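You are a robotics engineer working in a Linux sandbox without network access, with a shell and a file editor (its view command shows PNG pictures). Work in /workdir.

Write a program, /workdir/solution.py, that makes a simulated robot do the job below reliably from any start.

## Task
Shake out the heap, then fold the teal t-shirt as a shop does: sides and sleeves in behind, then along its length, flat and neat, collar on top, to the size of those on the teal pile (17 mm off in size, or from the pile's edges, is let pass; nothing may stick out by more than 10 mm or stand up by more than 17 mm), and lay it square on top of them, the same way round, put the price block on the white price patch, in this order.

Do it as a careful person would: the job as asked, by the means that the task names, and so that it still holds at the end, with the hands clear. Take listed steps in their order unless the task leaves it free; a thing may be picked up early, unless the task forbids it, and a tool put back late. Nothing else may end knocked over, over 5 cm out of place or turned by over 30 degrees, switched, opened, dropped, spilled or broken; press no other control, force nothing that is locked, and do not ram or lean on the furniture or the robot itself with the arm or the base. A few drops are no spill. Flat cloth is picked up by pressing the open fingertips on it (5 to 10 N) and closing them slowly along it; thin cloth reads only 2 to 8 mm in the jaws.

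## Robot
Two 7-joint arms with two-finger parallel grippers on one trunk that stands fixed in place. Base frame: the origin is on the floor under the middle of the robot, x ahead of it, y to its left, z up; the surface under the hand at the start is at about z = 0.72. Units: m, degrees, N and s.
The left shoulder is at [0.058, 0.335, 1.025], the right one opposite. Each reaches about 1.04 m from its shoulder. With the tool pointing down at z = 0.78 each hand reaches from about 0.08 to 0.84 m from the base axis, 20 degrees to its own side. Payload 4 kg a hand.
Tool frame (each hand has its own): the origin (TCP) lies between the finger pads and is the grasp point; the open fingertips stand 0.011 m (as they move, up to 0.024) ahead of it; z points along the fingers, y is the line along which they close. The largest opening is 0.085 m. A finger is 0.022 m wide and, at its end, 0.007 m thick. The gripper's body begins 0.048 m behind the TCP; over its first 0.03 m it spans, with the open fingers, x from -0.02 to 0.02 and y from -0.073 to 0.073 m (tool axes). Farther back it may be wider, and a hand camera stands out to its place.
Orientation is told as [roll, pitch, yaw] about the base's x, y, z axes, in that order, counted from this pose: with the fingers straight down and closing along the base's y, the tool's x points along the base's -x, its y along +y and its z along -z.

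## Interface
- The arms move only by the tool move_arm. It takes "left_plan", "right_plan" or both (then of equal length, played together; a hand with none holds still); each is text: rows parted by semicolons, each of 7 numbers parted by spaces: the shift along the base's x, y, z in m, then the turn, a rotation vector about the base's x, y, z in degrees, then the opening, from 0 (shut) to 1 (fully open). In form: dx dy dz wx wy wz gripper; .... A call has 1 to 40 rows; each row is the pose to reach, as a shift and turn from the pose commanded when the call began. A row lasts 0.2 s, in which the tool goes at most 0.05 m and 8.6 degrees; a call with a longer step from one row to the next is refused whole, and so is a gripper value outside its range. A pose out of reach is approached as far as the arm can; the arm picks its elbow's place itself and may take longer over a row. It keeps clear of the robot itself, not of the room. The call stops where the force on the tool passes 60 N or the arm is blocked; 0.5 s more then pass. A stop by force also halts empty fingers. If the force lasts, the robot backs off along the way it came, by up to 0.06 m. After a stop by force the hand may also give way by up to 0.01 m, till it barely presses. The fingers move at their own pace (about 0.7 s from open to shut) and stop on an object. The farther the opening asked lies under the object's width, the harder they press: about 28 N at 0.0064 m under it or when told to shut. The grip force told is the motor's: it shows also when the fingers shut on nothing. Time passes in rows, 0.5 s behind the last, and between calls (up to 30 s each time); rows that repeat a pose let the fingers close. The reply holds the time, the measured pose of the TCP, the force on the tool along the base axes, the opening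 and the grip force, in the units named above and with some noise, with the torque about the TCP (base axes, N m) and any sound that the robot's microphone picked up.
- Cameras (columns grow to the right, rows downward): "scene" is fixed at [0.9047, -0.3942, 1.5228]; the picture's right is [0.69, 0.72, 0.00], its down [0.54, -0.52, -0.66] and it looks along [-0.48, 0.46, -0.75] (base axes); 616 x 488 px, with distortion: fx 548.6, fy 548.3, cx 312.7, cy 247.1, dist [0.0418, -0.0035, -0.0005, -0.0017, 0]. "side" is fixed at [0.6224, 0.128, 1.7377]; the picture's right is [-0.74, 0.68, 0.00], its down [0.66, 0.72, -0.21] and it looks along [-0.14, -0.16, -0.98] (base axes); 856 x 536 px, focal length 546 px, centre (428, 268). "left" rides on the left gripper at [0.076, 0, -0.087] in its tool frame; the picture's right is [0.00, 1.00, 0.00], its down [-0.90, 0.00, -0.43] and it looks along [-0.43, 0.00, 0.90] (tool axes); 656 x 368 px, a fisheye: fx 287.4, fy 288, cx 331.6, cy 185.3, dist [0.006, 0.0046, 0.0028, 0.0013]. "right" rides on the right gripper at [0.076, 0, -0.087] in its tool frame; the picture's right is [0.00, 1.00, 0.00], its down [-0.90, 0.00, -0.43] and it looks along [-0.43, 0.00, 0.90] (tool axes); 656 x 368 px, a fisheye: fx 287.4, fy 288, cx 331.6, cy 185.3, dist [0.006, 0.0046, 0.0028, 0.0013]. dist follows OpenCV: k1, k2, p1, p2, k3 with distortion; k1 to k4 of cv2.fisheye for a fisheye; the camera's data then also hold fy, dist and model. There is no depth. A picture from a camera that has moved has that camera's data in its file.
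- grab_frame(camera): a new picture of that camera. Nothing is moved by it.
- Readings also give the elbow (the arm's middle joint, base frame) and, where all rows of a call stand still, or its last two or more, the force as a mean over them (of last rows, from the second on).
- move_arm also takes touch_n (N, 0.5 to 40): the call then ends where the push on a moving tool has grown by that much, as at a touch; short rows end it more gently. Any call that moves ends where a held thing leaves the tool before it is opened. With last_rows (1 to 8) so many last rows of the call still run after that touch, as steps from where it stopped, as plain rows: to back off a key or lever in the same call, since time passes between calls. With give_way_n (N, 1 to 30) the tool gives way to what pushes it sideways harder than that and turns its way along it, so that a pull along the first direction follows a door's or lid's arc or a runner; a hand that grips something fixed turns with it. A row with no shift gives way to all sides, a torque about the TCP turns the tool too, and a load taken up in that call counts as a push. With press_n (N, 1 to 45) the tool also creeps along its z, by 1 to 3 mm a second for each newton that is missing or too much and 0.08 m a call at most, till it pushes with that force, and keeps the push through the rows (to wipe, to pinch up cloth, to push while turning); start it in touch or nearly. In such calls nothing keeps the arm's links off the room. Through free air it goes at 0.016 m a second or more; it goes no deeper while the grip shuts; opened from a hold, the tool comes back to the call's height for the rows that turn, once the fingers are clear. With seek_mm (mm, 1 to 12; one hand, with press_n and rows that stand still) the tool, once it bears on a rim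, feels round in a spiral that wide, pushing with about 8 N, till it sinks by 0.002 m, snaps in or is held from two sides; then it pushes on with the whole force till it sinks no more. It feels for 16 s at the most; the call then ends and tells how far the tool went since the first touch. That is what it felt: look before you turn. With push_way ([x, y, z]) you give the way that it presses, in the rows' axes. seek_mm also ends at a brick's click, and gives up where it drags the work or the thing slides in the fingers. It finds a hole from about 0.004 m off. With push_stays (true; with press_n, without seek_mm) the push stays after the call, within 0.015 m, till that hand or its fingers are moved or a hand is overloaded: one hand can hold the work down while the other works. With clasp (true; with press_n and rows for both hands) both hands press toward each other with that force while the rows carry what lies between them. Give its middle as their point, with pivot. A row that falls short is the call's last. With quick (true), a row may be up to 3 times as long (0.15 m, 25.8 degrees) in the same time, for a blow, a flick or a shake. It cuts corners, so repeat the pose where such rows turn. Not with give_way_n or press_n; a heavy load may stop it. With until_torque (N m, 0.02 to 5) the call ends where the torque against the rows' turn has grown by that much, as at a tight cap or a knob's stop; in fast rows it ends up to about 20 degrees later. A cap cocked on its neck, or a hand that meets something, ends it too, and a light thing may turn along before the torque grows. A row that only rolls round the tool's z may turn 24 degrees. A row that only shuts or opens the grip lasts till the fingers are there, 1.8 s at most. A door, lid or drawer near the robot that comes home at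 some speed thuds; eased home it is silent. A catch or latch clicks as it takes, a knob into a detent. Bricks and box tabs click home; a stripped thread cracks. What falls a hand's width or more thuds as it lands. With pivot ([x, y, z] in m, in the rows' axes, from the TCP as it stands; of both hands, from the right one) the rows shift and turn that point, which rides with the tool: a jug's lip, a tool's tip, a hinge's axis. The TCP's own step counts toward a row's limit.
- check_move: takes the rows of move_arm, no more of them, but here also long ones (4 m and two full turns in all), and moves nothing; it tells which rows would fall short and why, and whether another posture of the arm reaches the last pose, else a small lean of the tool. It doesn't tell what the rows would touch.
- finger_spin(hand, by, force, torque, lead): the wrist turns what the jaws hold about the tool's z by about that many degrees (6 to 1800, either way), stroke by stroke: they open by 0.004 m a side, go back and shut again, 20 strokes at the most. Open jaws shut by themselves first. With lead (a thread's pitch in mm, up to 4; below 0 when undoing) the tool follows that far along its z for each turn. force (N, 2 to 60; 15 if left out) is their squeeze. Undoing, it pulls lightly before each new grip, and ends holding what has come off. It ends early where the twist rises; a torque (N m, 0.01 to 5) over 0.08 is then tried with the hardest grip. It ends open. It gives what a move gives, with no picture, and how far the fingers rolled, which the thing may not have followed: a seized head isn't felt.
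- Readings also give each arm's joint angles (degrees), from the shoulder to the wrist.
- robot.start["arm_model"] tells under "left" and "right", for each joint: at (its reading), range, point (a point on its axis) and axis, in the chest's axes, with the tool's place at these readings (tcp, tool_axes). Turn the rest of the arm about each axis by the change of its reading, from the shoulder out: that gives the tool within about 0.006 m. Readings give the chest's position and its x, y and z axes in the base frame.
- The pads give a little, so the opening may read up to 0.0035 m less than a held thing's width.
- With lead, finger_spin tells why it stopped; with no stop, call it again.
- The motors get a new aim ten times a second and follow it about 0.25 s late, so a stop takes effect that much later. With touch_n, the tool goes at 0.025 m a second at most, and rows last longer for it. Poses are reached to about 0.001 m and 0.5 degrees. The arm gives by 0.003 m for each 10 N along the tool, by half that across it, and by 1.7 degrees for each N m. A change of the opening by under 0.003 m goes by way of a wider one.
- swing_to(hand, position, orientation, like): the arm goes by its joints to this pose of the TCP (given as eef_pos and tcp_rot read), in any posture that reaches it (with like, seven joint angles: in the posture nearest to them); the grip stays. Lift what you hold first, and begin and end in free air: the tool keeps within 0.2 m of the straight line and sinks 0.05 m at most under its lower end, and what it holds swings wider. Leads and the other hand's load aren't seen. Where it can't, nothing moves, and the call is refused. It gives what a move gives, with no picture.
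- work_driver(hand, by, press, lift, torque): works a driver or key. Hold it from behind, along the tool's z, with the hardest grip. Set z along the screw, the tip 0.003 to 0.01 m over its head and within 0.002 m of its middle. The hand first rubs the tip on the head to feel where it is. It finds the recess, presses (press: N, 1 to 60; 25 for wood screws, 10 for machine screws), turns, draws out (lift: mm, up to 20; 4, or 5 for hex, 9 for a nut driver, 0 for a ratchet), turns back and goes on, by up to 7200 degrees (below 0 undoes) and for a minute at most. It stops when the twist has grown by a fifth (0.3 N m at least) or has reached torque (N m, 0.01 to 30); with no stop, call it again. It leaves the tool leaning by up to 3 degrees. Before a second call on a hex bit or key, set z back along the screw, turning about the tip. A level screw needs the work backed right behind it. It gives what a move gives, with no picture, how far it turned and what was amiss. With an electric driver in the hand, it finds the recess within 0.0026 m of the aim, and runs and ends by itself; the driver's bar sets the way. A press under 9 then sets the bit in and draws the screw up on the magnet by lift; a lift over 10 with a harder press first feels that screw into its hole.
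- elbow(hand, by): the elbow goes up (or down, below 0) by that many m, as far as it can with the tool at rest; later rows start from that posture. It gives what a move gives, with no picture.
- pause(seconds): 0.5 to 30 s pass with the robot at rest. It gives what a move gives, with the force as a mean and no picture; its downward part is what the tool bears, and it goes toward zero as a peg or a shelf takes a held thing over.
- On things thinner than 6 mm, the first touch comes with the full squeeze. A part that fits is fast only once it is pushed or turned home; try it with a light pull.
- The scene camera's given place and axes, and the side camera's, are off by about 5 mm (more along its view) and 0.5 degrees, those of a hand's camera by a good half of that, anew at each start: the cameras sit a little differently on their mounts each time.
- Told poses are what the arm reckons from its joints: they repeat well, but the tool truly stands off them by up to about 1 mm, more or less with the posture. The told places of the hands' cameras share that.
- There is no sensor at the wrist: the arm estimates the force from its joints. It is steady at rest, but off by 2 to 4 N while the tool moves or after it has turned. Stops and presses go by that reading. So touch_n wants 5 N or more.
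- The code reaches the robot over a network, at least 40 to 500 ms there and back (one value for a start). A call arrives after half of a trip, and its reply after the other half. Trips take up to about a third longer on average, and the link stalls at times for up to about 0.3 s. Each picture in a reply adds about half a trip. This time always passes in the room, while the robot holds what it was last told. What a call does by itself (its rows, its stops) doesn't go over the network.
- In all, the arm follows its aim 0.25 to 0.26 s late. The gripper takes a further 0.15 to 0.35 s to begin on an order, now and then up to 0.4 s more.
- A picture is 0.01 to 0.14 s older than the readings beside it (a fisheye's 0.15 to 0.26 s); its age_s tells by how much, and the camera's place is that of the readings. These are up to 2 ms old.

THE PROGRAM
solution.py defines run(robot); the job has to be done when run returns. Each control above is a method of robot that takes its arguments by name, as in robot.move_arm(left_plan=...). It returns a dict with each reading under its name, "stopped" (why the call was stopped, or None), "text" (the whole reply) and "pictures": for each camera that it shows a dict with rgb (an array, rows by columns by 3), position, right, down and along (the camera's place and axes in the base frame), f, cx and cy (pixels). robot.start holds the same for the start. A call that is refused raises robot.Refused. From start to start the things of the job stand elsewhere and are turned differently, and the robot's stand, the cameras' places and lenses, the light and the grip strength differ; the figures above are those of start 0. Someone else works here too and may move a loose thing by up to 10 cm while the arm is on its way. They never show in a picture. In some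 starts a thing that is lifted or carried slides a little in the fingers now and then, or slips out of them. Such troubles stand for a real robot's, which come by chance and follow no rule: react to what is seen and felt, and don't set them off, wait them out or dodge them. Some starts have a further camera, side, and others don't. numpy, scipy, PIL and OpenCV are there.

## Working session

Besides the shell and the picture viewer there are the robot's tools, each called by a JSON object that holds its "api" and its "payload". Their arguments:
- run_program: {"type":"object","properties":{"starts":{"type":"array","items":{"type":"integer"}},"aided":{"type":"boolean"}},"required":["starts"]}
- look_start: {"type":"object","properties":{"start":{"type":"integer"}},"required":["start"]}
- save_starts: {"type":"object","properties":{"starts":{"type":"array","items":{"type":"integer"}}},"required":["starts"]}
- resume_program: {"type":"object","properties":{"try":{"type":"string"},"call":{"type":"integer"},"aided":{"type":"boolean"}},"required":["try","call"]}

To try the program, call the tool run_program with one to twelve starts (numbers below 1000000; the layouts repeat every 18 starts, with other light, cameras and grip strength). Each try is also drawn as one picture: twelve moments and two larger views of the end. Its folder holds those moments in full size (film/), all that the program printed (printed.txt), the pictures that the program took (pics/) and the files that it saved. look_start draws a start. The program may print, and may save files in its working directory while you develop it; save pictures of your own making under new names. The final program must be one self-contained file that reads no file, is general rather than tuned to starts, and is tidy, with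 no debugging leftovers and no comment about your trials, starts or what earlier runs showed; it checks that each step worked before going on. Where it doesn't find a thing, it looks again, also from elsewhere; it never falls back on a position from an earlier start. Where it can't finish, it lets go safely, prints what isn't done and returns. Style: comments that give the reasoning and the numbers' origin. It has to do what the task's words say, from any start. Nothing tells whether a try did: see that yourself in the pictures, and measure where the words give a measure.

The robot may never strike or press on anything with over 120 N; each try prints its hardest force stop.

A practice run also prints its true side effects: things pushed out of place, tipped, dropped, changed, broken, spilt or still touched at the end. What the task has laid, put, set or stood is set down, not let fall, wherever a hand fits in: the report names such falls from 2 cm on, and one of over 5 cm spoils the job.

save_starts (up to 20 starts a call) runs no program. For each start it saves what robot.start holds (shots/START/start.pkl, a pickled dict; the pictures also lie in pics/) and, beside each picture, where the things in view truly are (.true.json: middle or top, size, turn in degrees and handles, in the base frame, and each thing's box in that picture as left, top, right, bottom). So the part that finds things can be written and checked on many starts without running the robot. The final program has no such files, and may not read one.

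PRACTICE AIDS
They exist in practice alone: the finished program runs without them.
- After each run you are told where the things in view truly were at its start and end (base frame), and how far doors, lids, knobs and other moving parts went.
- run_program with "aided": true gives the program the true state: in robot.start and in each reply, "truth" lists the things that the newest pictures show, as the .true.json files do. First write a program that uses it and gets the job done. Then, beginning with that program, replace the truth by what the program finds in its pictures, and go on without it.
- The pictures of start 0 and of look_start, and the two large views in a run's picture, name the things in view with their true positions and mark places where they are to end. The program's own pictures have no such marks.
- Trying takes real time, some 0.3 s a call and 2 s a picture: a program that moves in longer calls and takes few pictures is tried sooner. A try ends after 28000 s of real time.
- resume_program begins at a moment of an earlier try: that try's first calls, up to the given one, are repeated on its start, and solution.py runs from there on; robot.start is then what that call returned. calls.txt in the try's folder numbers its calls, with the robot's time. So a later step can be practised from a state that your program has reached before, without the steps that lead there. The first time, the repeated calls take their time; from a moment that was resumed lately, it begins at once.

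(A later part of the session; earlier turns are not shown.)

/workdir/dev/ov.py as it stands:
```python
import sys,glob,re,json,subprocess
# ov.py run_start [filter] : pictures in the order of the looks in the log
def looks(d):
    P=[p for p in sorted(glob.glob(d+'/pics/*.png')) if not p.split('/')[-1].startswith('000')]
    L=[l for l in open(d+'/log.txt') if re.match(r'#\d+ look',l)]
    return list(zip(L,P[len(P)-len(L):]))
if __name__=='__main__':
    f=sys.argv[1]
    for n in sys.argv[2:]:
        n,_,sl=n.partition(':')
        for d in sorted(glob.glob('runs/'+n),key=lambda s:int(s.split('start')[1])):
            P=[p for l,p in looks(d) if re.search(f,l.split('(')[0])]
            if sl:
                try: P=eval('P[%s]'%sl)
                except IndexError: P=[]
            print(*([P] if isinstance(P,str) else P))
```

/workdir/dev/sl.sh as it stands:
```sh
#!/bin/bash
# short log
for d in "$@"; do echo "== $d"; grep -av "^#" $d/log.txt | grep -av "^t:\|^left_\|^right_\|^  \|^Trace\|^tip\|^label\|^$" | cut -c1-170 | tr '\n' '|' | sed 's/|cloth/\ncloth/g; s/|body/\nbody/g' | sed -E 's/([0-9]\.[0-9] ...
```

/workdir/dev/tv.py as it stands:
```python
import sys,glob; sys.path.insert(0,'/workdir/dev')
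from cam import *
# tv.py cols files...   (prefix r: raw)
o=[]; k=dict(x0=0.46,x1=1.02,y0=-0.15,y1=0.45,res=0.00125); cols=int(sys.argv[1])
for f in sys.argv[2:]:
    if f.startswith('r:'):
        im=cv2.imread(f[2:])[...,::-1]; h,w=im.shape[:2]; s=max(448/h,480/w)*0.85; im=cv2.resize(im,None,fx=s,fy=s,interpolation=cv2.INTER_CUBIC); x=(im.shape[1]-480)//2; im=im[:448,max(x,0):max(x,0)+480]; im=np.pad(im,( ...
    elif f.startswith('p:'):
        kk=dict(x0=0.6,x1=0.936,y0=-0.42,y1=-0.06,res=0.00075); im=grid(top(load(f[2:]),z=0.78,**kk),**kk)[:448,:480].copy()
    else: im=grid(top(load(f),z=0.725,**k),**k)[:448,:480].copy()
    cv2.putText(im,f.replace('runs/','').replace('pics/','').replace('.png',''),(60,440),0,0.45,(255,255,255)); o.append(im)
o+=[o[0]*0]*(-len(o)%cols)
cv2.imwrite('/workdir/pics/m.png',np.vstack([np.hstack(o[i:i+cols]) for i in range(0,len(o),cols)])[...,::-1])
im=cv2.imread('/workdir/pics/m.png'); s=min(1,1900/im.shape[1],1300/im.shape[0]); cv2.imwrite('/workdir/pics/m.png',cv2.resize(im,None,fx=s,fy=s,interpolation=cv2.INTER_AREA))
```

```bash
cd /workdir; dev/sl.sh runs/035_* | cut -c1-420; python3 dev/pm.py 035
```

```text
== runs/035_start0
pile [ 0.748 -0.253] 0.9 [0.226 0.184]|top 0.768
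cloth 29155 0.02|fit [ 0.615 -0.147] 60 0.55|corner [0.794 0.035] 0.3 True|span 0.464
cloth 96865 0.0|fit [0.5   0.084] 16 0.87|corner [ 0.852 -0.068] 0.3 False|span 0.486
cloth 88999 0.09|fit [0.49  0.106] 13 1.0
cloth 126349 0.91|open? [0.522 0.129] -7.6 0.446 [0.312 0.304 0.303] [ 0.179 -0.154]
body 0.91 [0.522 0.129] -7.6 0.446 0.28 [[147, -164], [153, -150], [163, -138], [178, -162], [158, -125]]|tuck [4.0, 4.0]
body 0.94 [0.526 0.091] 3.9 0.44 0.278 [[117, -119], [119, -121], [102, -124], [85, -186], [74, -121]]|first [0.088 0.081]|tuck [4.4, 2.7]|pile [ 0.748 -0.253] 0.8 [0.228 0.184]
body 0.9 [0.527 0.126] -5.8 0.437 0.282 [[90, -94], [87, -87], [85, -85], [82, -80], [75, -89]]|fold [0.709 0.111] -8.6 0.045|cross [6.1, 4.8]|laid [[-4.0, 0.0], [3.0, 4.0]] [ 4. 21. 35. 45. 69.]|patted [[-1.0, 2.0], [2.0, 4.0]] [ 9. 19. 31. 43. 68.]|<run_path>.Setback: the price block is not to be seen|
== runs/035_start1
pile [ 0.752 -0.23 ] -4.6 [0.228 0.184]|top 0.769
cloth 27321 0.0|fit [ 0.516 -0.108] 51 0.55|corner [0.756 0.245] 0.3 True|span 0.476
cloth 83277 0.0|fit [0.501 0.077] 21 0.93|corner [ 0.865 -0.049] 0.3 False|span 0.474
cloth 84175 0.0|fit [0.453 0.126] 3 0.94|corner [0.76  0.389] 0.19 True|PRINT Setback: the left hand holds nothing
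cloth 84224 0.0|fit [0.453 0.127] 3 0.92|corner [0.759 0.389] 0.18 True|span 0.513|PRINT Setback: the right hand holds nothing
cloth 27077 0.0|fit [ 0.594 -0.207] 67 0.68|corner [0.826 0.105] 0.25 True|span 0.476
cloth 83461 0.0|fit [0.469 0.104] 10 0.85|corner [ 0.807 -0.086] 0.31 False|PRINT Setback: no cloth hangs under the hand
cloth 28006 0.0|fit [ 0.526 -0.182] 51 0.56|corner [0.832 0.092] 0.21 True|PRINT Setback: no cloth hangs under the hand
cloth 27496 0.21|fit [ 0.628 -0.229] 78 0.63|corner [0.841 0.103] 0.23 True|span 0.464
cloth 105299 0.45|fit [ 0.61 -0.09] 37 0.44|corner [0.749 0.389] 0.21 True|span 0.486
cloth 92793 0.0|fit [0.503 0.098] 12 0.96|corner [ 0.847 -0.082] 0.28 False|span 0.496
cloth 86258 0.0|fit [0.483 0.11 ] 9 1.0|corner [ 0.822 -0.087] 0.31 False|span 0.506
cloth 87180 0.0|fit [0.501 0.11 ] 13 0.97|corner [ 0.854 -0.063] 0.29 False|span 0.475
cloth 85042 0.0|<run_path>.OutOfTime: the time for trying again is used up|
== runs/035_start13
pile [ 0.766 -0.251] 3.2 [0.226 0.183]|top 0.768
cloth 27611 0.0|fit [1.017 0.318] -147 0.55|corner [0.691 0.245] 0.29 True|span 0.468
cloth 99773 0.0|fit [0.51  0.094] 11 0.99|corner [ 0.852 -0.088] 0.3 False|span 0.483
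cloth 104221 0.85|fit [0.521 0.078] 18 0.99
cloth 123904 0.9|open? [0.521 0.122] -5.0 0.438 [0.308 0.301 0.297] [ 0.165 -0.15 ]
body 0.9 [0.521 0.122] -5.0 0.438 0.278 [[150, -158], [152, -150], [155, -141], [163, -158], [145, -134]]|tuck [4.8, 2.9]
body 0.93 [0.525 0.087] 5.6 0.44 0.278 [[122, -118], [120, -121], [103, -126], [88, -195], [80, -137]]|first [0.091 0.084]|tuck [4.0, 3.2]|pile [ 0.766 -0.251] 3.5 [0.227 0.184]
body 0.93 [0.526 0.117] -2.9 0.43 0.28 [[83, -90], [85, -83], [83, -81], [81, -78], [78, -89]]|fold [0.711 0.11 ] -4.9 0.042|cross [6.0, 4.4]|laid [[2.0, -3.0], [-5.0, -6.0]] [17. 24. 35. 41. 68.]|patted [[4.0, 4.0], [-6.0, -6.0]] [14. 22. 28. 33. 65.]|<run_path>.Setback: the price block is not to be seen|
== runs/035_start14
pile [ 0.781 -0.255] 1.6 [0.228 0.184]|top 0.769
cloth 26158 0.0|fit [ 0.495 -0.091] 45 0.51|corner [0.753 0.241] 0.29 True|span 0.470
cloth 73014 0.0|fit [0.5   0.064] 23 0.83|corner [ 0.55  -0.035] 0.19 True|span 0.447
cloth 52511 0.0|fit [1.008 0.015] 166 0.54|corner [0.755 0.379] 0.22 True|span 0.499
cloth 78954 0.85|fit [0.626 0.355] -81 0.9|corner [0.76  0.401] 0.22 True|span 0.488
cloth 68128 0.33|fit [0.611 0.377] -70 0.73|corner [ 0.527 -0.034] 0.22 True|span 0.431
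cloth 67888 0.22|fit [ 0.947 -0.09 ] 131 0.55|corner [0.76  0.359] 0.15 True|span 0.463
cloth 76007 0.26|fit [ 0.993 -0.062] 135 0.58|corner [ 0.542 -0.037] 0.2 True|span 0.463
cloth 52953 0.01|fit [0.615 0.342] -74 0.34|corner [ 0.526 -0.034] 0.17 True|span 0.471
cloth 53615 0.19|fit [ 0.392 -0.003] 10 0.62|corner [ 0.786 -0.042] 0.23 True|span 0.426
cloth 92554 0.11|fit [0.48  0.099] 9 1.0|corner [ 0.518 -0.041] 0.22 True|span 0.480
cloth 84072 0.0|fit [0.644 0.365] -77 0.94|corner [0.754 0.403] 0.21 True|span 0.479
cloth 83880 0.0|fit [0.638 0.359] -81 0.89|corner [0.743 0.39 ] 0.23 True|span 0.471
cloth 82633 0.0|<run_path>.OutOfTime: the time for trying again is used up|
== runs/035_start16
pile [ 0.77  -0.234] -2.1 [0.23  0.185]|top 0.769
cloth 27197 0.0|fit [ 0.495 -0.085] 45 0.51|corner [0.755 0.244] 0.3 True|span 0.474
cloth 80013 0.0|fit [0.487 0.075] 19 0.94|corner [ 0.845 -0.059] 0.3 False|PRINT Setback: no cloth hangs under the hand
cloth 28757 0.0|fit [ 0.609 -0.222] 71 0.62|corner [0.846 0.101] 0.21 True|PRINT Setback: no cloth hangs under the hand
cloth 28891 0.0|fit [ 0.586 -0.22 ] 66 0.61|corner [0.837 0.095] 0.23 True|PRINT Setback: no cloth hangs under the hand
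cloth 30635 0.0|fit [ 0.543 -0.194] 59 0.59|corner [0.848 0.092] 0.22 True|PRINT Setback: no cloth hangs under the hand
cloth 30379 0.0|fit [ 0.548 -0.199] 60 0.63|corner [0.844 0.096] 0.21 True|PRINT Setback: no cloth hangs under the hand
cloth 30793 0.0|fit [0.7   0.449] -86 0.58|corner [0.855 0.085] 0.21 True|PRINT Setback: no cloth hangs under the hand
cloth 32223 0.0|fit [ 0.693 -0.234] 83 0.49|corner [0.88 0.12] 0.22 True|PRINT Setback: no cloth hangs under the hand
cloth 32395 0.0|fit [ 0.645 -0.233] 77 0.56|corner [0.861 0.101] 0.23 True|PRINT Setback: no cloth hangs under the hand
cloth 32610 0.0|fit [0.65  0.428] -83 0.48|corner [0.865 0.104] 0.25 True|span 0.453
cloth 95321 0.0|fit [0.532 0.128] 1 0.46|corner [0.742 0.377] 0.23 True|span 0.487|PRINT Setback: the right hand holds nothing
cloth 35295 0.0|fit [0.876 0.36 ] -131 0.59|corner [0.876 0.121] 0.26 True|span 0.473
cloth 84161 0.01|fit [0.466 0.112] -3 0.65
cloth 124148 1.0|open? [0.524 0.055] 19.0 0.445 [0.297 0.291 0.277] [ 0.16  -0.205]|<run_path>.OutOfTime: the time for trying again is used up|
== runs/035_start17
pile [ 0.747 -0.242] 0.6 [0.221 0.18 ]|top 0.767
cloth 25139 0.0|fit [ 0.728 -0.178] 80 0.48|corner [0.743 0.033] 0.28 True|span 0.472
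cloth 97281 0.0|fit [0.51  0.071] 23 1.0|corner [ 0.874 -0.037] 0.31 False|span 0.488
cloth 49269 0.0|fit [ 0.986 -0.031] 163 0.41|corner [0.744 0.409] 0.23 True|span 0.503
cloth 102459 0.43|fit [0.517 0.102] 13 1.0
cloth 129832 0.92|open? [0.528 0.099] 0.6 0.435 [0.315 0.316 0.316] [ 0.173 -0.171]
body 0.92 [0.528 0.099] 0.6 0.435 0.27 [[158, -157], [158, -159], [157, -159], [169, -169], [135, -139]]|tuck [3.5, 3.1]
body 0.92 [0.543 0.06 ] 13.7 0.462 0.264 [[127, -115], [119, -129], [101, -147], [84, -171], [70, -134]]|first [0.089 0.078]|tuck [2.7, 3.5]|pile [ 0.748 -0.242] 0.6 [0.222 0.182]
body 0.95 [0.524 0.104] 2.0 0.426 0.274 [[88, -87], [91, -90], [90, -90], [87, -87], [87, -92]]|fold [0.714 0.111] 1.4 0.049|cross [5.9, 6.2]|laid [[3.0, 19.0], [3.0, -2.0]] [ 4. 12. 17. 22. 68.]|patted [[4.0, 18.0], [2.0, -1.0]] [ 4. 13. 17. 20. 67.]|PRINT Not done well: the shirt reaches 18 mm past the pile|<run_path>.Setback: the price block is not to be seen|
== runs/035_start2
pile [ 0.763 -0.223] 5.6 [0.229 0.185]|top 0.769
cloth 26516 0.0|fit [ 0.51  -0.114] 51 0.54|corner [0.749 0.24 ] 0.3 True|span 0.467
cloth 69351 0.0|fit [0.44  0.134] 8 1.0|corner [ 0.549 -0.049] 0.25 True|span 0.471
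cloth 72464 0.0|fit [0.601 0.378] -80 0.82|corner [ 0.524 -0.038] 0.27 True|span 0.496
cloth 64365 0.09|fit [1.023 0.061] 153 0.75|corner [ 0.549 -0.057] 0.21 True|span 0.492
cloth 79019 0.0|fit [0.63  0.367] -80 0.87|corner [0.746 0.404] 0.18 True|span 0.470
cloth 84238 0.03|fit [0.629 0.353] -76 0.99
cloth 117862 0.86|open? [0.523 0.096] -1.2 0.423 [0.304 0.296 0.29 ] [ 0.151 -0.157]
body 0.86 [0.523 0.096] -1.2 0.423 0.286 [[149, -155], [148, -148], [148, -139], [164, -166], [161, -125]]|tuck [4.0, 3.5]
body 0.92 [0.542 0.06 ] 12.0 0.444 0.275 [[128, -116], [121, -124], [105, -128], [82, -174], [70, -146]]|first [0.086 0.077]|tuck [4.4, 3.3]|pile [ 0.763 -0.223] 5.3 [0.229 0.185]
body 0.92 [0.533 0.09 ] 2.8 0.428 0.284 [[88, -92], [91, -89], [90, -88], [86, -91], [86, -98]]|fold [0.718 0.1  ] 0.5 0.049|cross [7.3, 6.8]|laid [[5.0, 14.0], [3.0, 7.0]] [ 9. 24. 33. 37. 38.]|patted [[8.0, 13.0], [2.0, 9.0]] [ 5. 21. 28. 33. 54.]|<run_path>.Setback: the price block is not to be seen|
== runs/035_start3
pile [ 0.779 -0.256] 1.8 [0.226 0.183]|top 0.768
cloth 29817 0.02|fit [ 0.618 -0.147] 60 0.55|corner [0.802 0.033] 0.3 True|span 0.468
cloth 103312 0.0|fit [0.524 0.078] 17 0.87|corner [ 0.875 -0.071] 0.3 False|span 0.495
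cloth 101130 0.9|fit [0.511 0.098] 15 0.94
cloth 128772 0.96|open? [0.522 0.12 ] -3.6 0.443 [0.304 0.303 0.303] [ 0.179 -0.162]
body 0.96 [0.522 0.12 ] -3.6 0.443 0.274 [[149, -155], [152, -151], [157, -146], [176, -172], [145, -143]]|tuck [3.6, 2.4]|again [3.6, 4.4]
body 0.96 [0.535 0.099] 8.4 0.453 0.265 [[131, -118], [118, -126], [101, -138], [82, -200], [64, -134]]|first [0.081 0.081]|tuck [4.4, 3.6]|pile [ 0.779 -0.256] 1.7 [0.227 0.184]
body 0.95 [0.52  0.127] -1.7 0.432 0.279 [[89, -78], [89, -88], [89, -86], [87, -83], [80, -89]]|fold [0.707 0.125] -3.7 0.047|cross [6.4, 5.2]|laid [[-10.0, -1.0], [-1.0, 21.0]] [21. 24. 32. 40. 69.]|patted [[-7.0, 4.0], [-3.0, 18.0]] [16. 20. 27. 36. 59.]|PRINT Folding anew: the shirt reaches 18 mm past the pile|pile [ 0.779 -0.256] 1.8 [0.227 0.184]
cloth 26539 0.41|fit [0.651 0.426] -86 0.35|corner [0.853 0.096] 0.26 True|span 0.452
cloth 64857 0.52|fit [0.481 0.036] 42 0.63|corner [0.717 0.376] 0.23 True|span 0.447
cloth 67066 0.36|fit [ 0.907 -0.136] 137 0.45|corner [0.667 0.249] 0.27 True|span 0.302
cloth 61100 0.37|fit [ 0.961 -0.103] 132 0.62|corner [ 0.533 -0.039] 0.22 True|span 0.428
cloth 79077 0.16|fit [0.502 0.048] 29 0.55|corner [0.72  0.362] 0.25 True|span 0.444
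cloth 66319 0.0|<run_path>.OutOfTime: the time for trying again is used up|
== runs/035_start6
pile [ 0.767 -0.232] -5.0 [0.226 0.184]|top 0.767
cloth 25338 0.0|fit [0.513 0.353] -42 0.45|corner [0.744 0.033] 0.28 True|span 0.446
cloth 78679 0.0|fit [0.489 0.078] 18 1.0|corner [ 0.536 -0.041] 0.21 True|span 0.469
cloth 80566 0.0|fit [0.65  0.368] -83 0.83|corner [0.758 0.381] 0.2 True|span 0.455
cloth 77996 0.0|fit [0.637 0.371] -89 0.73|corner [0.738 0.371] 0.25 True|span 0.442
cloth 80183 0.0|fit [0.572 0.343] -59 0.38|corner [ 0.517 -0.04 ] 0.28 True|span 0.473
cloth 79368 0.0|fit [0.479 0.07 ] 26 0.72|corner [ 0.533 -0.038] 0.2 True|span 0.459
cloth 88300 0.87|fit [0.67  0.352] -84 0.8|corner [0.943 0.075] 0.31 False|span 0.486
cloth 78083 0.0|fit [0.467 0.106] 11 0.48|corner [0.752 0.401] 0.18 True|span 0.480
cloth 113341 0.0|fit [0.883 0.324] -110 0.46|corner [ 0.535 -0.043] 0.22 True|span 0.475
cloth 111102 0.07|fit [0.88  0.308] -114 0.46|corner [ 0.525 -0.04 ] 0.18 True|span 0.484
cloth 100052 0.91|fit [0.523 0.082] 18 0.97
cloth 128985 0.91|open? [0.529 0.112] -1.1 0.436 [0.313 0.314 0.313] [ 0.157 -0.175]
body 0.91 [0.529 0.112] -1.1 0.436 0.269 [[157, -156], [157, -157], [155, -159], [156, -173], [139, -143]]|tuck [3.6, 4.1]
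body 0.95 [0.542 0.071] 13.3 0.461 0.266 [[125, -114], [121, -128], [101, -149], [83, -172], [69, -144]]|first [0.089 0.075]|tuck [3.6, 3.2]|pile [ 0.767 -0.232] -5.2 [0.227 0.184]
body 0.96 [0.534 0.111] 4.0 0.429 0.272 [[87, -80], [89, -89], [88, -84], [86, -85], [86, -93]]|fold [0.718 0.126] 2.3 0.046|cross [5.2, 5.6]|laid [[-0.0, 15.0], [3.0, 1.0]] [11. 23. 29. 36. 44.]|patted [[-0.0, 16.0], [1.0, 0.0]] [ 9. 22. 26. 33. 36.]|<run_path>.Setback: the price block is not to be seen|
== runs/035_start7
pile [ 0.747 -0.243] -3.5 [0.226 0.183]|top 0.768
cloth 26919 0.0|fit [ 0.494 -0.087] 44 0.51|corner [0.756 0.24 ] 0.3 True|span 0.484
cloth 65817 0.0|fit [0.999 0.074] 158 1.0|corner [ 0.543 -0.047] 0.25 True|span 0.477
cloth 91733 0.84|fit [0.646 0.351] -77 0.92
cloth 119749 0.85|open? [0.531 0.091] -1.7 0.429 [0.299 0.299 0.298] [ 0.159 -0.155]
body 0.85 [0.531 0.091] -1.7 0.429 0.289 [[149, -150], [150, -150], [153, -143], [161, -155], [158, -130]]|tuck [3.4, 2.7]
body 0.87 [0.548 0.054] 10.4 0.442 0.274 [[121, -114], [122, -126], [101, -140], [83, -167], [76, -132]]|first [0.091 0.083]|tuck [3.0, 2.7]|pile [ 0.748 -0.243] -4.0 [0.228 0.183]
body 0.98 [0.53 0.08] 2.6 0.419 0.283 [[91, -90], [93, -94], [91, -88], [82, -85], [82, -92]]|fold [0.717 0.091] 0.3 0.049|cross [5.3, 5.7]|laid [[-2.0, 3.0], [5.0, 4.0]] [20. 23. 31. 39. 60.]|patted [[0.0, 5.0], [4.0, 4.0]] [10. 20. 27. 33. 34.]|<run_path>.Setback: the price block does not come to stand on its patch|
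== runs/035_start8
pile [ 0.778 -0.242] -2.3 [0.226 0.183]|top 0.768
cloth 25010 0.0|fit [0.518 0.361] -44 0.46|corner [0.745 0.035] 0.28 True|span 0.474
cloth 84576 0.0|fit [0.491 0.097] 19 1.0|corner [ 0.852 -0.039] 0.31 False|PRINT Setback: no cloth hangs under the hand
cloth 32138 0.0|fit [ 0.674 -0.219] 84 0.7|corner [0.84  0.083] 0.29 True|PRINT Setback: no cloth hangs under the hand
cloth 27118 0.0|fit [ 0.609 -0.22 ] 77 0.55|corner [0.835 0.094] 0.23 True|span 0.463
cloth 81364 0.0|fit [0.474 0.088] 13 1.0|corner [ 0.814 -0.085] 0.3 False|span 0.483
cloth 97640 0.38|fit [1.112 0.217] -170 0.49|corner [0.764 0.379] 0.21 True|span 0.490
cloth 91404 0.0|fit [0.495 0.102] 12 1.0|corner [ 0.838 -0.077] 0.29 False|span 0.492
cloth 92126 0.24|fit [0.501 0.097] 15 1.0
cloth 122706 0.9|open? [0.519 0.119] -4.9 0.437 [0.3   0.296 0.291] [ 0.167 -0.153]
body 0.9 [0.519 0.119] -4.9 0.437 0.277 [[146, -154], [149, -147], [152, -138], [165, -164], [148, -128]]|tuck [4.8, 2.4]|again [4.8, 3.7]
body 0.9 [0.529 0.091] 5.0 0.44 0.272 [[120, -116], [118, -120], [101, -128], [84, -195], [70, -125]]|first [0.083 0.085]|tuck [3.1, 3.1]|pile [ 0.779 -0.242] -2.4 [0.226 0.184]
body 0.93 [0.518 0.124] -4.6 0.428 0.282 [[87, -91], [90, -90], [91, -85], [88, -86], [84, -94]]|fold [0.706 0.113] -6.9 0.048|cross [5.1, 5.4]|laid [[-9.0, -0.0], [2.0, 16.0]] [ 9. 26. 33. 43. 66.]|patted [[-6.0, 3.0], [1.0, 14.0]] [ 8. 22. 28. 36. 62.]|<run_path>.Setback: the price block is not to be seen|
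== runs/035_start9
pile [ 0.747 -0.235] 0.0 [0.223 0.182]|top 0.768
cloth 26180 0.0|fit [0.519 0.362] -44 0.49|corner [0.744 0.036] 0.28 True|span 0.458
cloth 94609 0.0|fit [0.518 0.065] 22 0.93|corner [ 0.882 -0.052] 0.31 False|span 0.492
cloth 93414 0.31|fit [0.529 0.082] 19 0.93
cloth 132948 0.95|open? [0.524 0.104] -1.4 0.443 [0.315 0.316 0.316] [ 0.176 -0.157]
body 0.95 [0.524 0.104] -1.4 0.443 0.27 [[157, -158], [158, -158], [162, -155], [175, -156], [155, -135]]|tuck [3.7, 4.4]
body 1.02 [0.537 0.067] 10.0 0.46 0.266 [[119, -119], [125, -130], [106, -145], [88, -163], [76, -141]]|first [0.091 0.089]|tuck [3.2, 3.2]|pile [ 0.747 -0.235] 0.0 [0.225 0.182]
body 0.97 [0.514 0.1  ] -1.3 0.419 0.277 [[76, -72], [83, -81], [84, -79], [84, -75], [82, -81]]|PRINT Setback: the sides are not folded in evenly
cloth 65997 1.01|fit [0.741 0.421] -94 0.37|corner [0.927 0.178] 0.33 True|PRINT Setback: no cloth hangs under the hand
cloth 29512 0.39|fit [ 0.636 -0.227] 81 0.63|corner [0.853 0.095] 0.22 True|span 0.440
cloth 75048 0.16|fit [ 0.956 -0.096] 133 0.7|corner [ 0.805 -0.021] 0.28 True|span 0.507
cloth 99261 0.31|fit [0.637 0.346] -66 0.93
cloth 128248 0.81|open? [0.534 0.107] -1.6 0.428 [0.312 0.31  0.31 ] [ 0.192 -0.189]
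body 0.81 [0.534 0.107] -1.6 0.428 0.281 [[157, -156], [155, -155], [153, -156], [192, -190], [180, -114]]|tuck [4.4, 3.7]
body 0.96 [0.549 0.069] 11.4 0.452 0.275 [[133, -118], [125, -130], [100, -145], [83, -170], [83, -125]]|first [0.104 0.082]|tuck [3.9, 3.7]|pile [ 0.747 -0.235] 0.0 [0.224 0.182]
body 0.98 [0.537 0.1  ] 2.6 0.431 0.275 [[84, -87], [88, -87], [90, -80], [91, -76], [97, -75]]|fold [0.723 0.113] 5.0 0.045|cross [6.4, 6.0]|laid [[4.0, 10.0], [4.0, -2.0]] [14. 20. 26. 36. 69.]|patted [[0.0, 13.0], [2.0, 0.0]] [11. 17. 22. 29. 69.]|<run_path>.Setback: the price block is not to be seen|
035_start0 ends [-117.  116.] edges [[86, -90], [89, -95], [97, -97], [96, -98], [92, -81]] W 194 print [-18.   2.] top ['0.808']
035_start2 ends [-118.  125.] edges [[91, -89], [98, -95], [106, -102], [106, -103], [104, -102]] W 210 print [-25.   4.] top ['0.799']
035_start3 ends [-110.  100.] edges [[81, -79], [81, -81], [83, -83], [84, -82], [80, -80]] W 168 print [-41.   2.] top ['0.776']
035_start6 ends [-117.  115.] edges [[88, -87], [93, -90], [106, -93], [109, -94], [107, -92]] W 204 print [-31.  -3.] top ['0.803']
035_start7 ends [-120.  116.] edges [[87, -88], [89, -93], [99, -97], [99, -97], [98, -96]] W 197 print [-24.   1.] top ['0.801']
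035_start8 ends [-116.  108.] edges [[89, -90], [91, -97], [95, -106], [97, -108], [96, -104]] W 205 print [-26.  -2.] top ['0.803']
035_start9 ends [-116.  114.] edges [[87, -87], [89, -89], [99, -93], [106, -93], [101, -93]] W 199 print [-27.  -7.] top ['0.802']
035_start13 ends [-110.  119.] edges [[81, -85], [87, -86], [94, -87], [96, -88], [98, -81]] W 186 print [-19.   2.] top ['0.803']
035_start17 ends [-116.  116.] edges [[88, -88], [95, -88], [108, -90], [110, -92], [108, -92]] W 202 print [-33.   5.] top ['0.801']
```

View /workdir/pics/m.png

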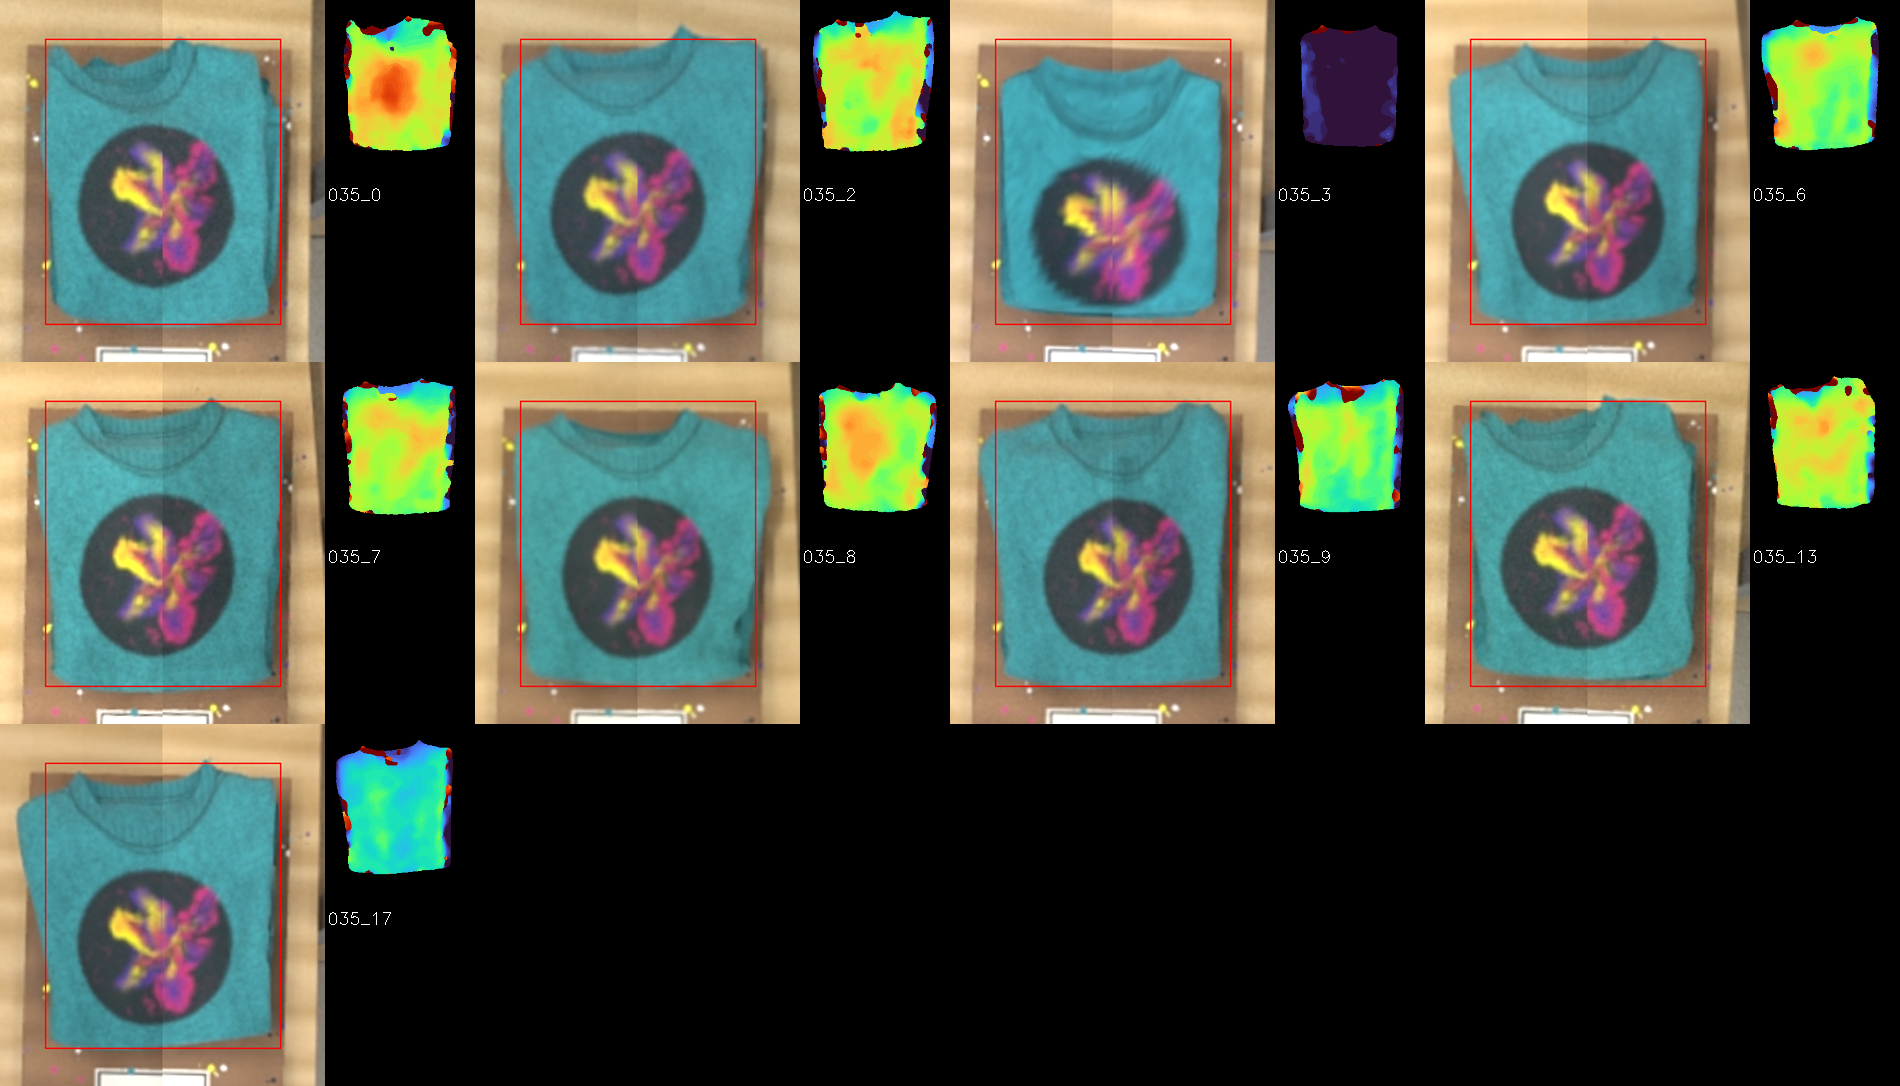

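```bash
cd /workdir && grep -a -B12 -m2 "no cloth hangs" runs/035_start16/log.txt | sed -E 's/real [0-9]+ //; s/@.*//; s/stack_shirt\/shake_out\///' | cut -c1-250; cat dev/mont.py; python3 - <<'EOF'
import sys,re,glob; sys.path.insert(0,'/workdir/dev')
from ov import looks
import cv2,numpy as np
o=[]
for d in ['runs/035_start16','runs/035_start1','runs/035_start8','runs/035_start9']:
    L=open(d+'/log.txt').read().split('\n'); lk=dict((l.strip(),p) for l,p in looks(d))
    n=0
    for i,l in enumerate(L):
        if 'PRINT Setback: no cloth' in l and n<3:
            p=lk[L[i-1].strip()]; im=cv2.imread(p); cv2.putText(im,p[5:],(5,20),0,0.5,(0,0,255)); o.append(im); n+=1
o+=[o[0]*0]*(-len(o)%3)
cv2.imwrite('pics/n.png',np.vstack([np.hstack(o[i:i+3]) for i in range(0,len(o),3)]))
EOF
```

```text
fit [0.487 0.075] 19 0.94
corner [ 0.845 -0.059] 0.3 False
#39 move_ spread_by_tips/pinch_tip t 86.4  | l [0.838, -0.05, 0.905] w35.6 g0 F[1, 2, 2] | r [0.606, -0.208, 1.094] w85.3 g0 F[-1, -2, 0] 
#40 move_ spread_by_tips/pinch_tip/pinch t 89.9  | l [0.838, -0.049, 0.757] w2.4 g34 F[0, 2, 1] | r [0.606, -0.208, 1.094] w85.3 g0 F[0, -1, 0] 
#41 move_ spread_by_tips t 91.4  | l [0.838, -0.049, 0.908] w2.4 g34 F[0, 2, 1] | r [0.606, -0.208, 1.094] w85.3 g0 F[0, -1, 0] 
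#42 move_ spread_by_tips/take_lowest_tip t 96.3  | l [0.744, 0.125, 1.431] w2.4 g34 F[-1, 2, 1] | r [0.578, 0.012, 1.01] w72.4 g0 F[-4, 1, 1] 
#43 move_ spread_by_tips/take_lowest_tip/locate_lowest_tip t 97.0  | l [0.744, 0.125, 1.431] w2.4 g34 F[-1, 2, 0] | r [0.578, 0.014, 1.011] w72.4 g0 F[-3, 1, 1] 
#44 pause spread_by_tips/take_lowest_tip/locate_lowest_tip t 98.1  | l [0.744, 0.125, 1.431] w2.4 g34 F[-1, 1, 1] | r [0.578, 0.014, 1.011] w72.4 g0 F[-3, 1, 1] 
#45 look right spread_by_tips/take_lowest_tip/locate_lowest_tip ([[0.78, 0.131, 1.057], [0.713, 0.07, 0.908], [0.752, 0.15, 0.93], [0.759, 0.12, 1.422]], 'neck', [0.768, 0.121, 1.157], 'top', 1.422, 'open', 0.13, 'centre', [0.745, 0.129, 1.13], 'corn
#46 move_ spread_by_tips/take_lowest_tip/locate_lowest_tip t 100.6  | l [0.744, 0.125, 1.431] w2.4 g34 F[-2, 2, 0] | r [0.656, -0.053, 0.799] w72.4 g0 F[-2, 1, 1] 
#47 pause spread_by_tips/take_lowest_tip/locate_lowest_tip t 101.7  | l [0.744, 0.125, 1.431] w2.4 g34 F[-1, 2, -1] | r [0.656, -0.054, 0.799] w72.4 g0 F[-2, 1, 1] 
#48 look right spread_by_tips/take_lowest_tip/locate_lowest_tip ([[0.779, 0.127, 1.057], [0.711, 0.067, 0.908], [0.754, 0.144, 0.93], [0.759, 0.12, 1.422]], 'neck', [0.767, 0.119, 1.158], 'top', 1.422, 'open', 0.13, 'centre', [0.745, 0.126, 1.13], 'c
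PRINT Setback: no cloth hangs under the hand
--
#60 move_ spread_by_tips/pinch_tip/pinch t 131.3  | l [0.837, 0.102, 0.757] w2.4 g34 F[1, 2, 1] | r [0.605, -0.209, 1.095] w85.3 g0 F[1, 0, 1] 
#61 move_ spread_by_tips t 132.7  | l [0.837, 0.102, 0.908] w2.4 g34 F[0, 3, 1] | r [0.605, -0.209, 1.095] w85.3 g0 F[0, 0, 1] 
#62 move_ spread_by_tips/take_lowest_tip t 136.4  | l [0.745, 0.124, 1.43] w2.4 g34 F[-1, 1, 0] | r [0.578, 0.013, 1.01] w72.4 g0 F[-4, 1, 1] 
#63 move_ spread_by_tips/take_lowest_tip/locate_lowest_tip t 137.3  | l [0.745, 0.124, 1.43] w2.4 g33 F[-1, 0, 0] | r [0.578, 0.014, 1.011] w72.4 g0 F[-4, 1, 0] 
#64 pause spread_by_tips/take_lowest_tip/locate_lowest_tip t 138.4  | l [0.745, 0.124, 1.43] w2.4 g34 F[-1, 0, 0] | r [0.578, 0.014, 1.01] w72.4 g0 F[-4, 2, 1] 
#65 look right spread_by_tips/take_lowest_tip/locate_lowest_tip ([[0.757, 0.178, 1.074], [0.721, 0.048, 0.927], [0.737, 0.14, 0.937], [0.76, 0.12, 1.421]], 'neck', [0.766, 0.128, 1.161], 'top', 1.423, 'open', 0.14, 'centre', [0.739, 0.125, 1.136], 'c
#66 move_ spread_by_tips/take_lowest_tip/locate_lowest_tip t 140.8  | l [0.745, 0.124, 1.43] w2.4 g34 F[-1, 2, 0] | r [0.674, -0.086, 0.817] w72.4 g0 F[-4, 2, 1] 
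#67 pause spread_by_tips/take_lowest_tip/locate_lowest_tip t 141.9  | l [0.745, 0.124, 1.43] w2.4 g33 F[-1, 1, 0] | r [0.674, -0.086, 0.817] w72.4 g0 F[-4, 2, 1] 
#68 look right spread_by_tips/take_lowest_tip/locate_lowest_tip ([[0.758, 0.18, 1.074], [0.721, 0.051, 0.926], [0.736, 0.144, 0.937], [0.76, 0.12, 1.421]], 'neck', [0.766, 0.13, 1.161], 'top', 1.423, 'open', 0.14, 'centre', [0.739, 0.127, 1.136], 'co
#69 move_ spread_by_tips/take_lowest_tip/locate_lowest_tip t 143.0  | l [0.745, 0.124, 1.429] w2.4 g34 F[-1, 0, 0] | r [0.631, -0.006, 0.815] w72.4 g0 F[-2, 0, 1] 
#70 pause spread_by_tips/take_lowest_tip/locate_lowest_tip t 144.1  | l [0.745, 0.124, 1.43] w2.4 g34 F[0, 1, 0] | r [0.631, -0.006, 0.815] w72.4 g0 F[-2, 0, 1] 
#71 look right spread_by_tips/take_lowest_tip/locate_lowest_tip ([[0.758, 0.18, 1.074], [0.719, 0.053, 0.926], [0.736, 0.145, 0.937], [0.76, 0.12, 1.421]], 'neck', [0.766, 0.131, 1.162], 'top', 1.423, 'open', 0.14, 'centre', [0.739, 0.127, 1.136], 'c
PRINT Setback: no cloth hangs under the hand
import sys,cv2,numpy as np
# mont.py out cols width files...
out,cols,w=sys.argv[1],int(sys.argv[2]),int(sys.argv[3]); ims=[]
for f in sys.argv[4:]:
    im=cv2.imread(f); im=cv2.resize(im,(w,int(im.shape[0]*w/im.shape[1])),interpolation=cv2.INTER_AREA if w<im.shape[1] else cv2.INTER_CUBIC)
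    t=f.replace('runs/','').replace('pics/','').replace('.png','').replace('.jpg','').replace('start','s')
    cv2.putText(im,t,(4,14),0,0.45,(0,0,0),3);cv2.putText(im,t,(4,14),0,0.45,(255,255,255),1); ims.append(im)
rows=[]
for i in range(0,len(ims),cols):
    r=ims[i:i+cols]; h=max(m.shape[0] for m in r)
    r=[np.pad(m,((0,h-m.shape[0]),(0,0),(0,0))) for m in r]+[np.zeros((h,w,3),np.uint8)]*(cols-len(r)); rows.append(np.hstack(r))
cv2.imwrite(out,np.vstack(rows))
```

View /workdir/pics/n.png

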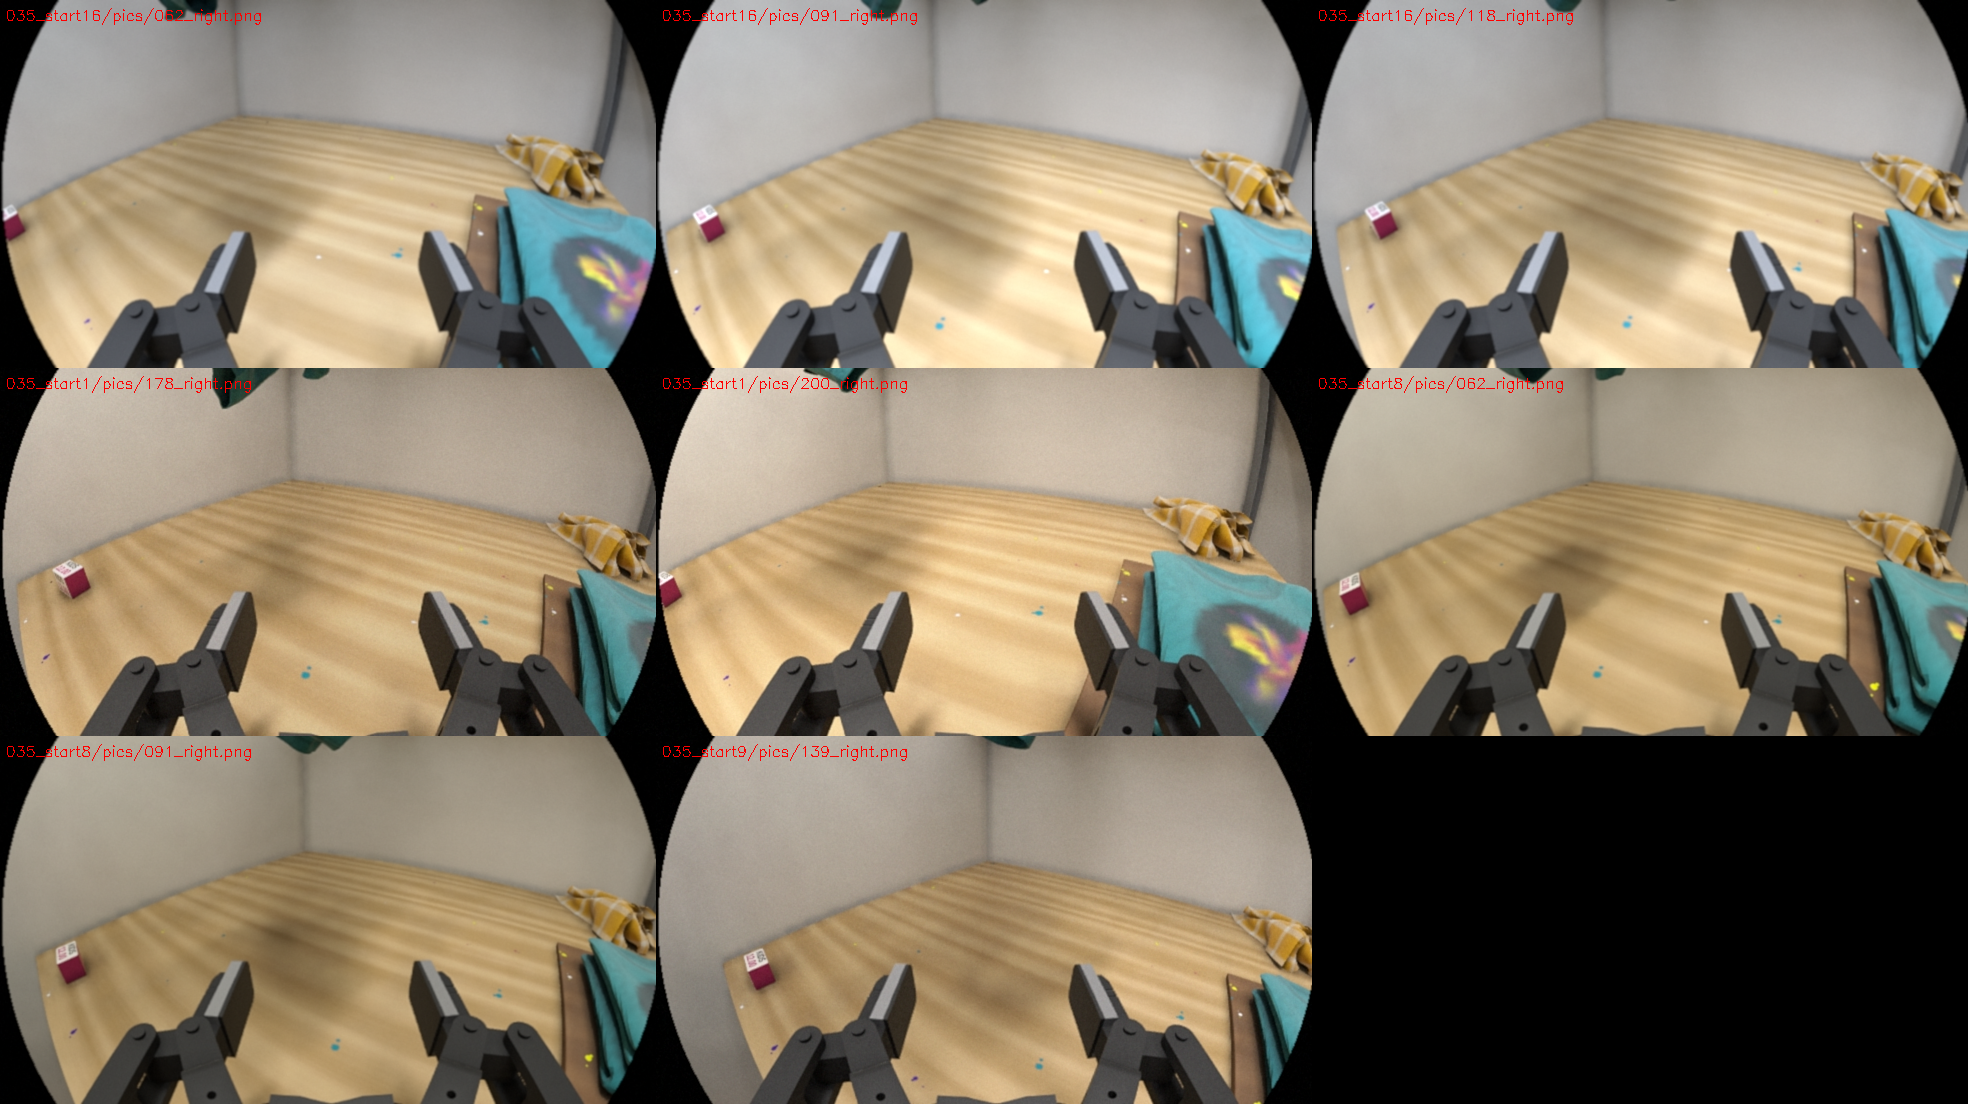

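```bash
cd /workdir && python3 dev/tv.py 7 $(python3 dev/ov.py see_shirt 035_start14:1:13 035_start2:1:7 035_start6:1:11) && cp pics/m.png pics/n.png; python3 dev/tv.py 7 $(python3 dev/ov.py see_shirt 035_start1:1:3 035_start1:5 035_start1:8: 035_start0:1:3 035_start13:1:3 035_start17:1:4 035_start3:1:3 035_start7:1:3 035_start8:1 035_start8:4:8 035_start9:1:3 035_start16:1 035_start16:9)
```

```text
(no output)
```

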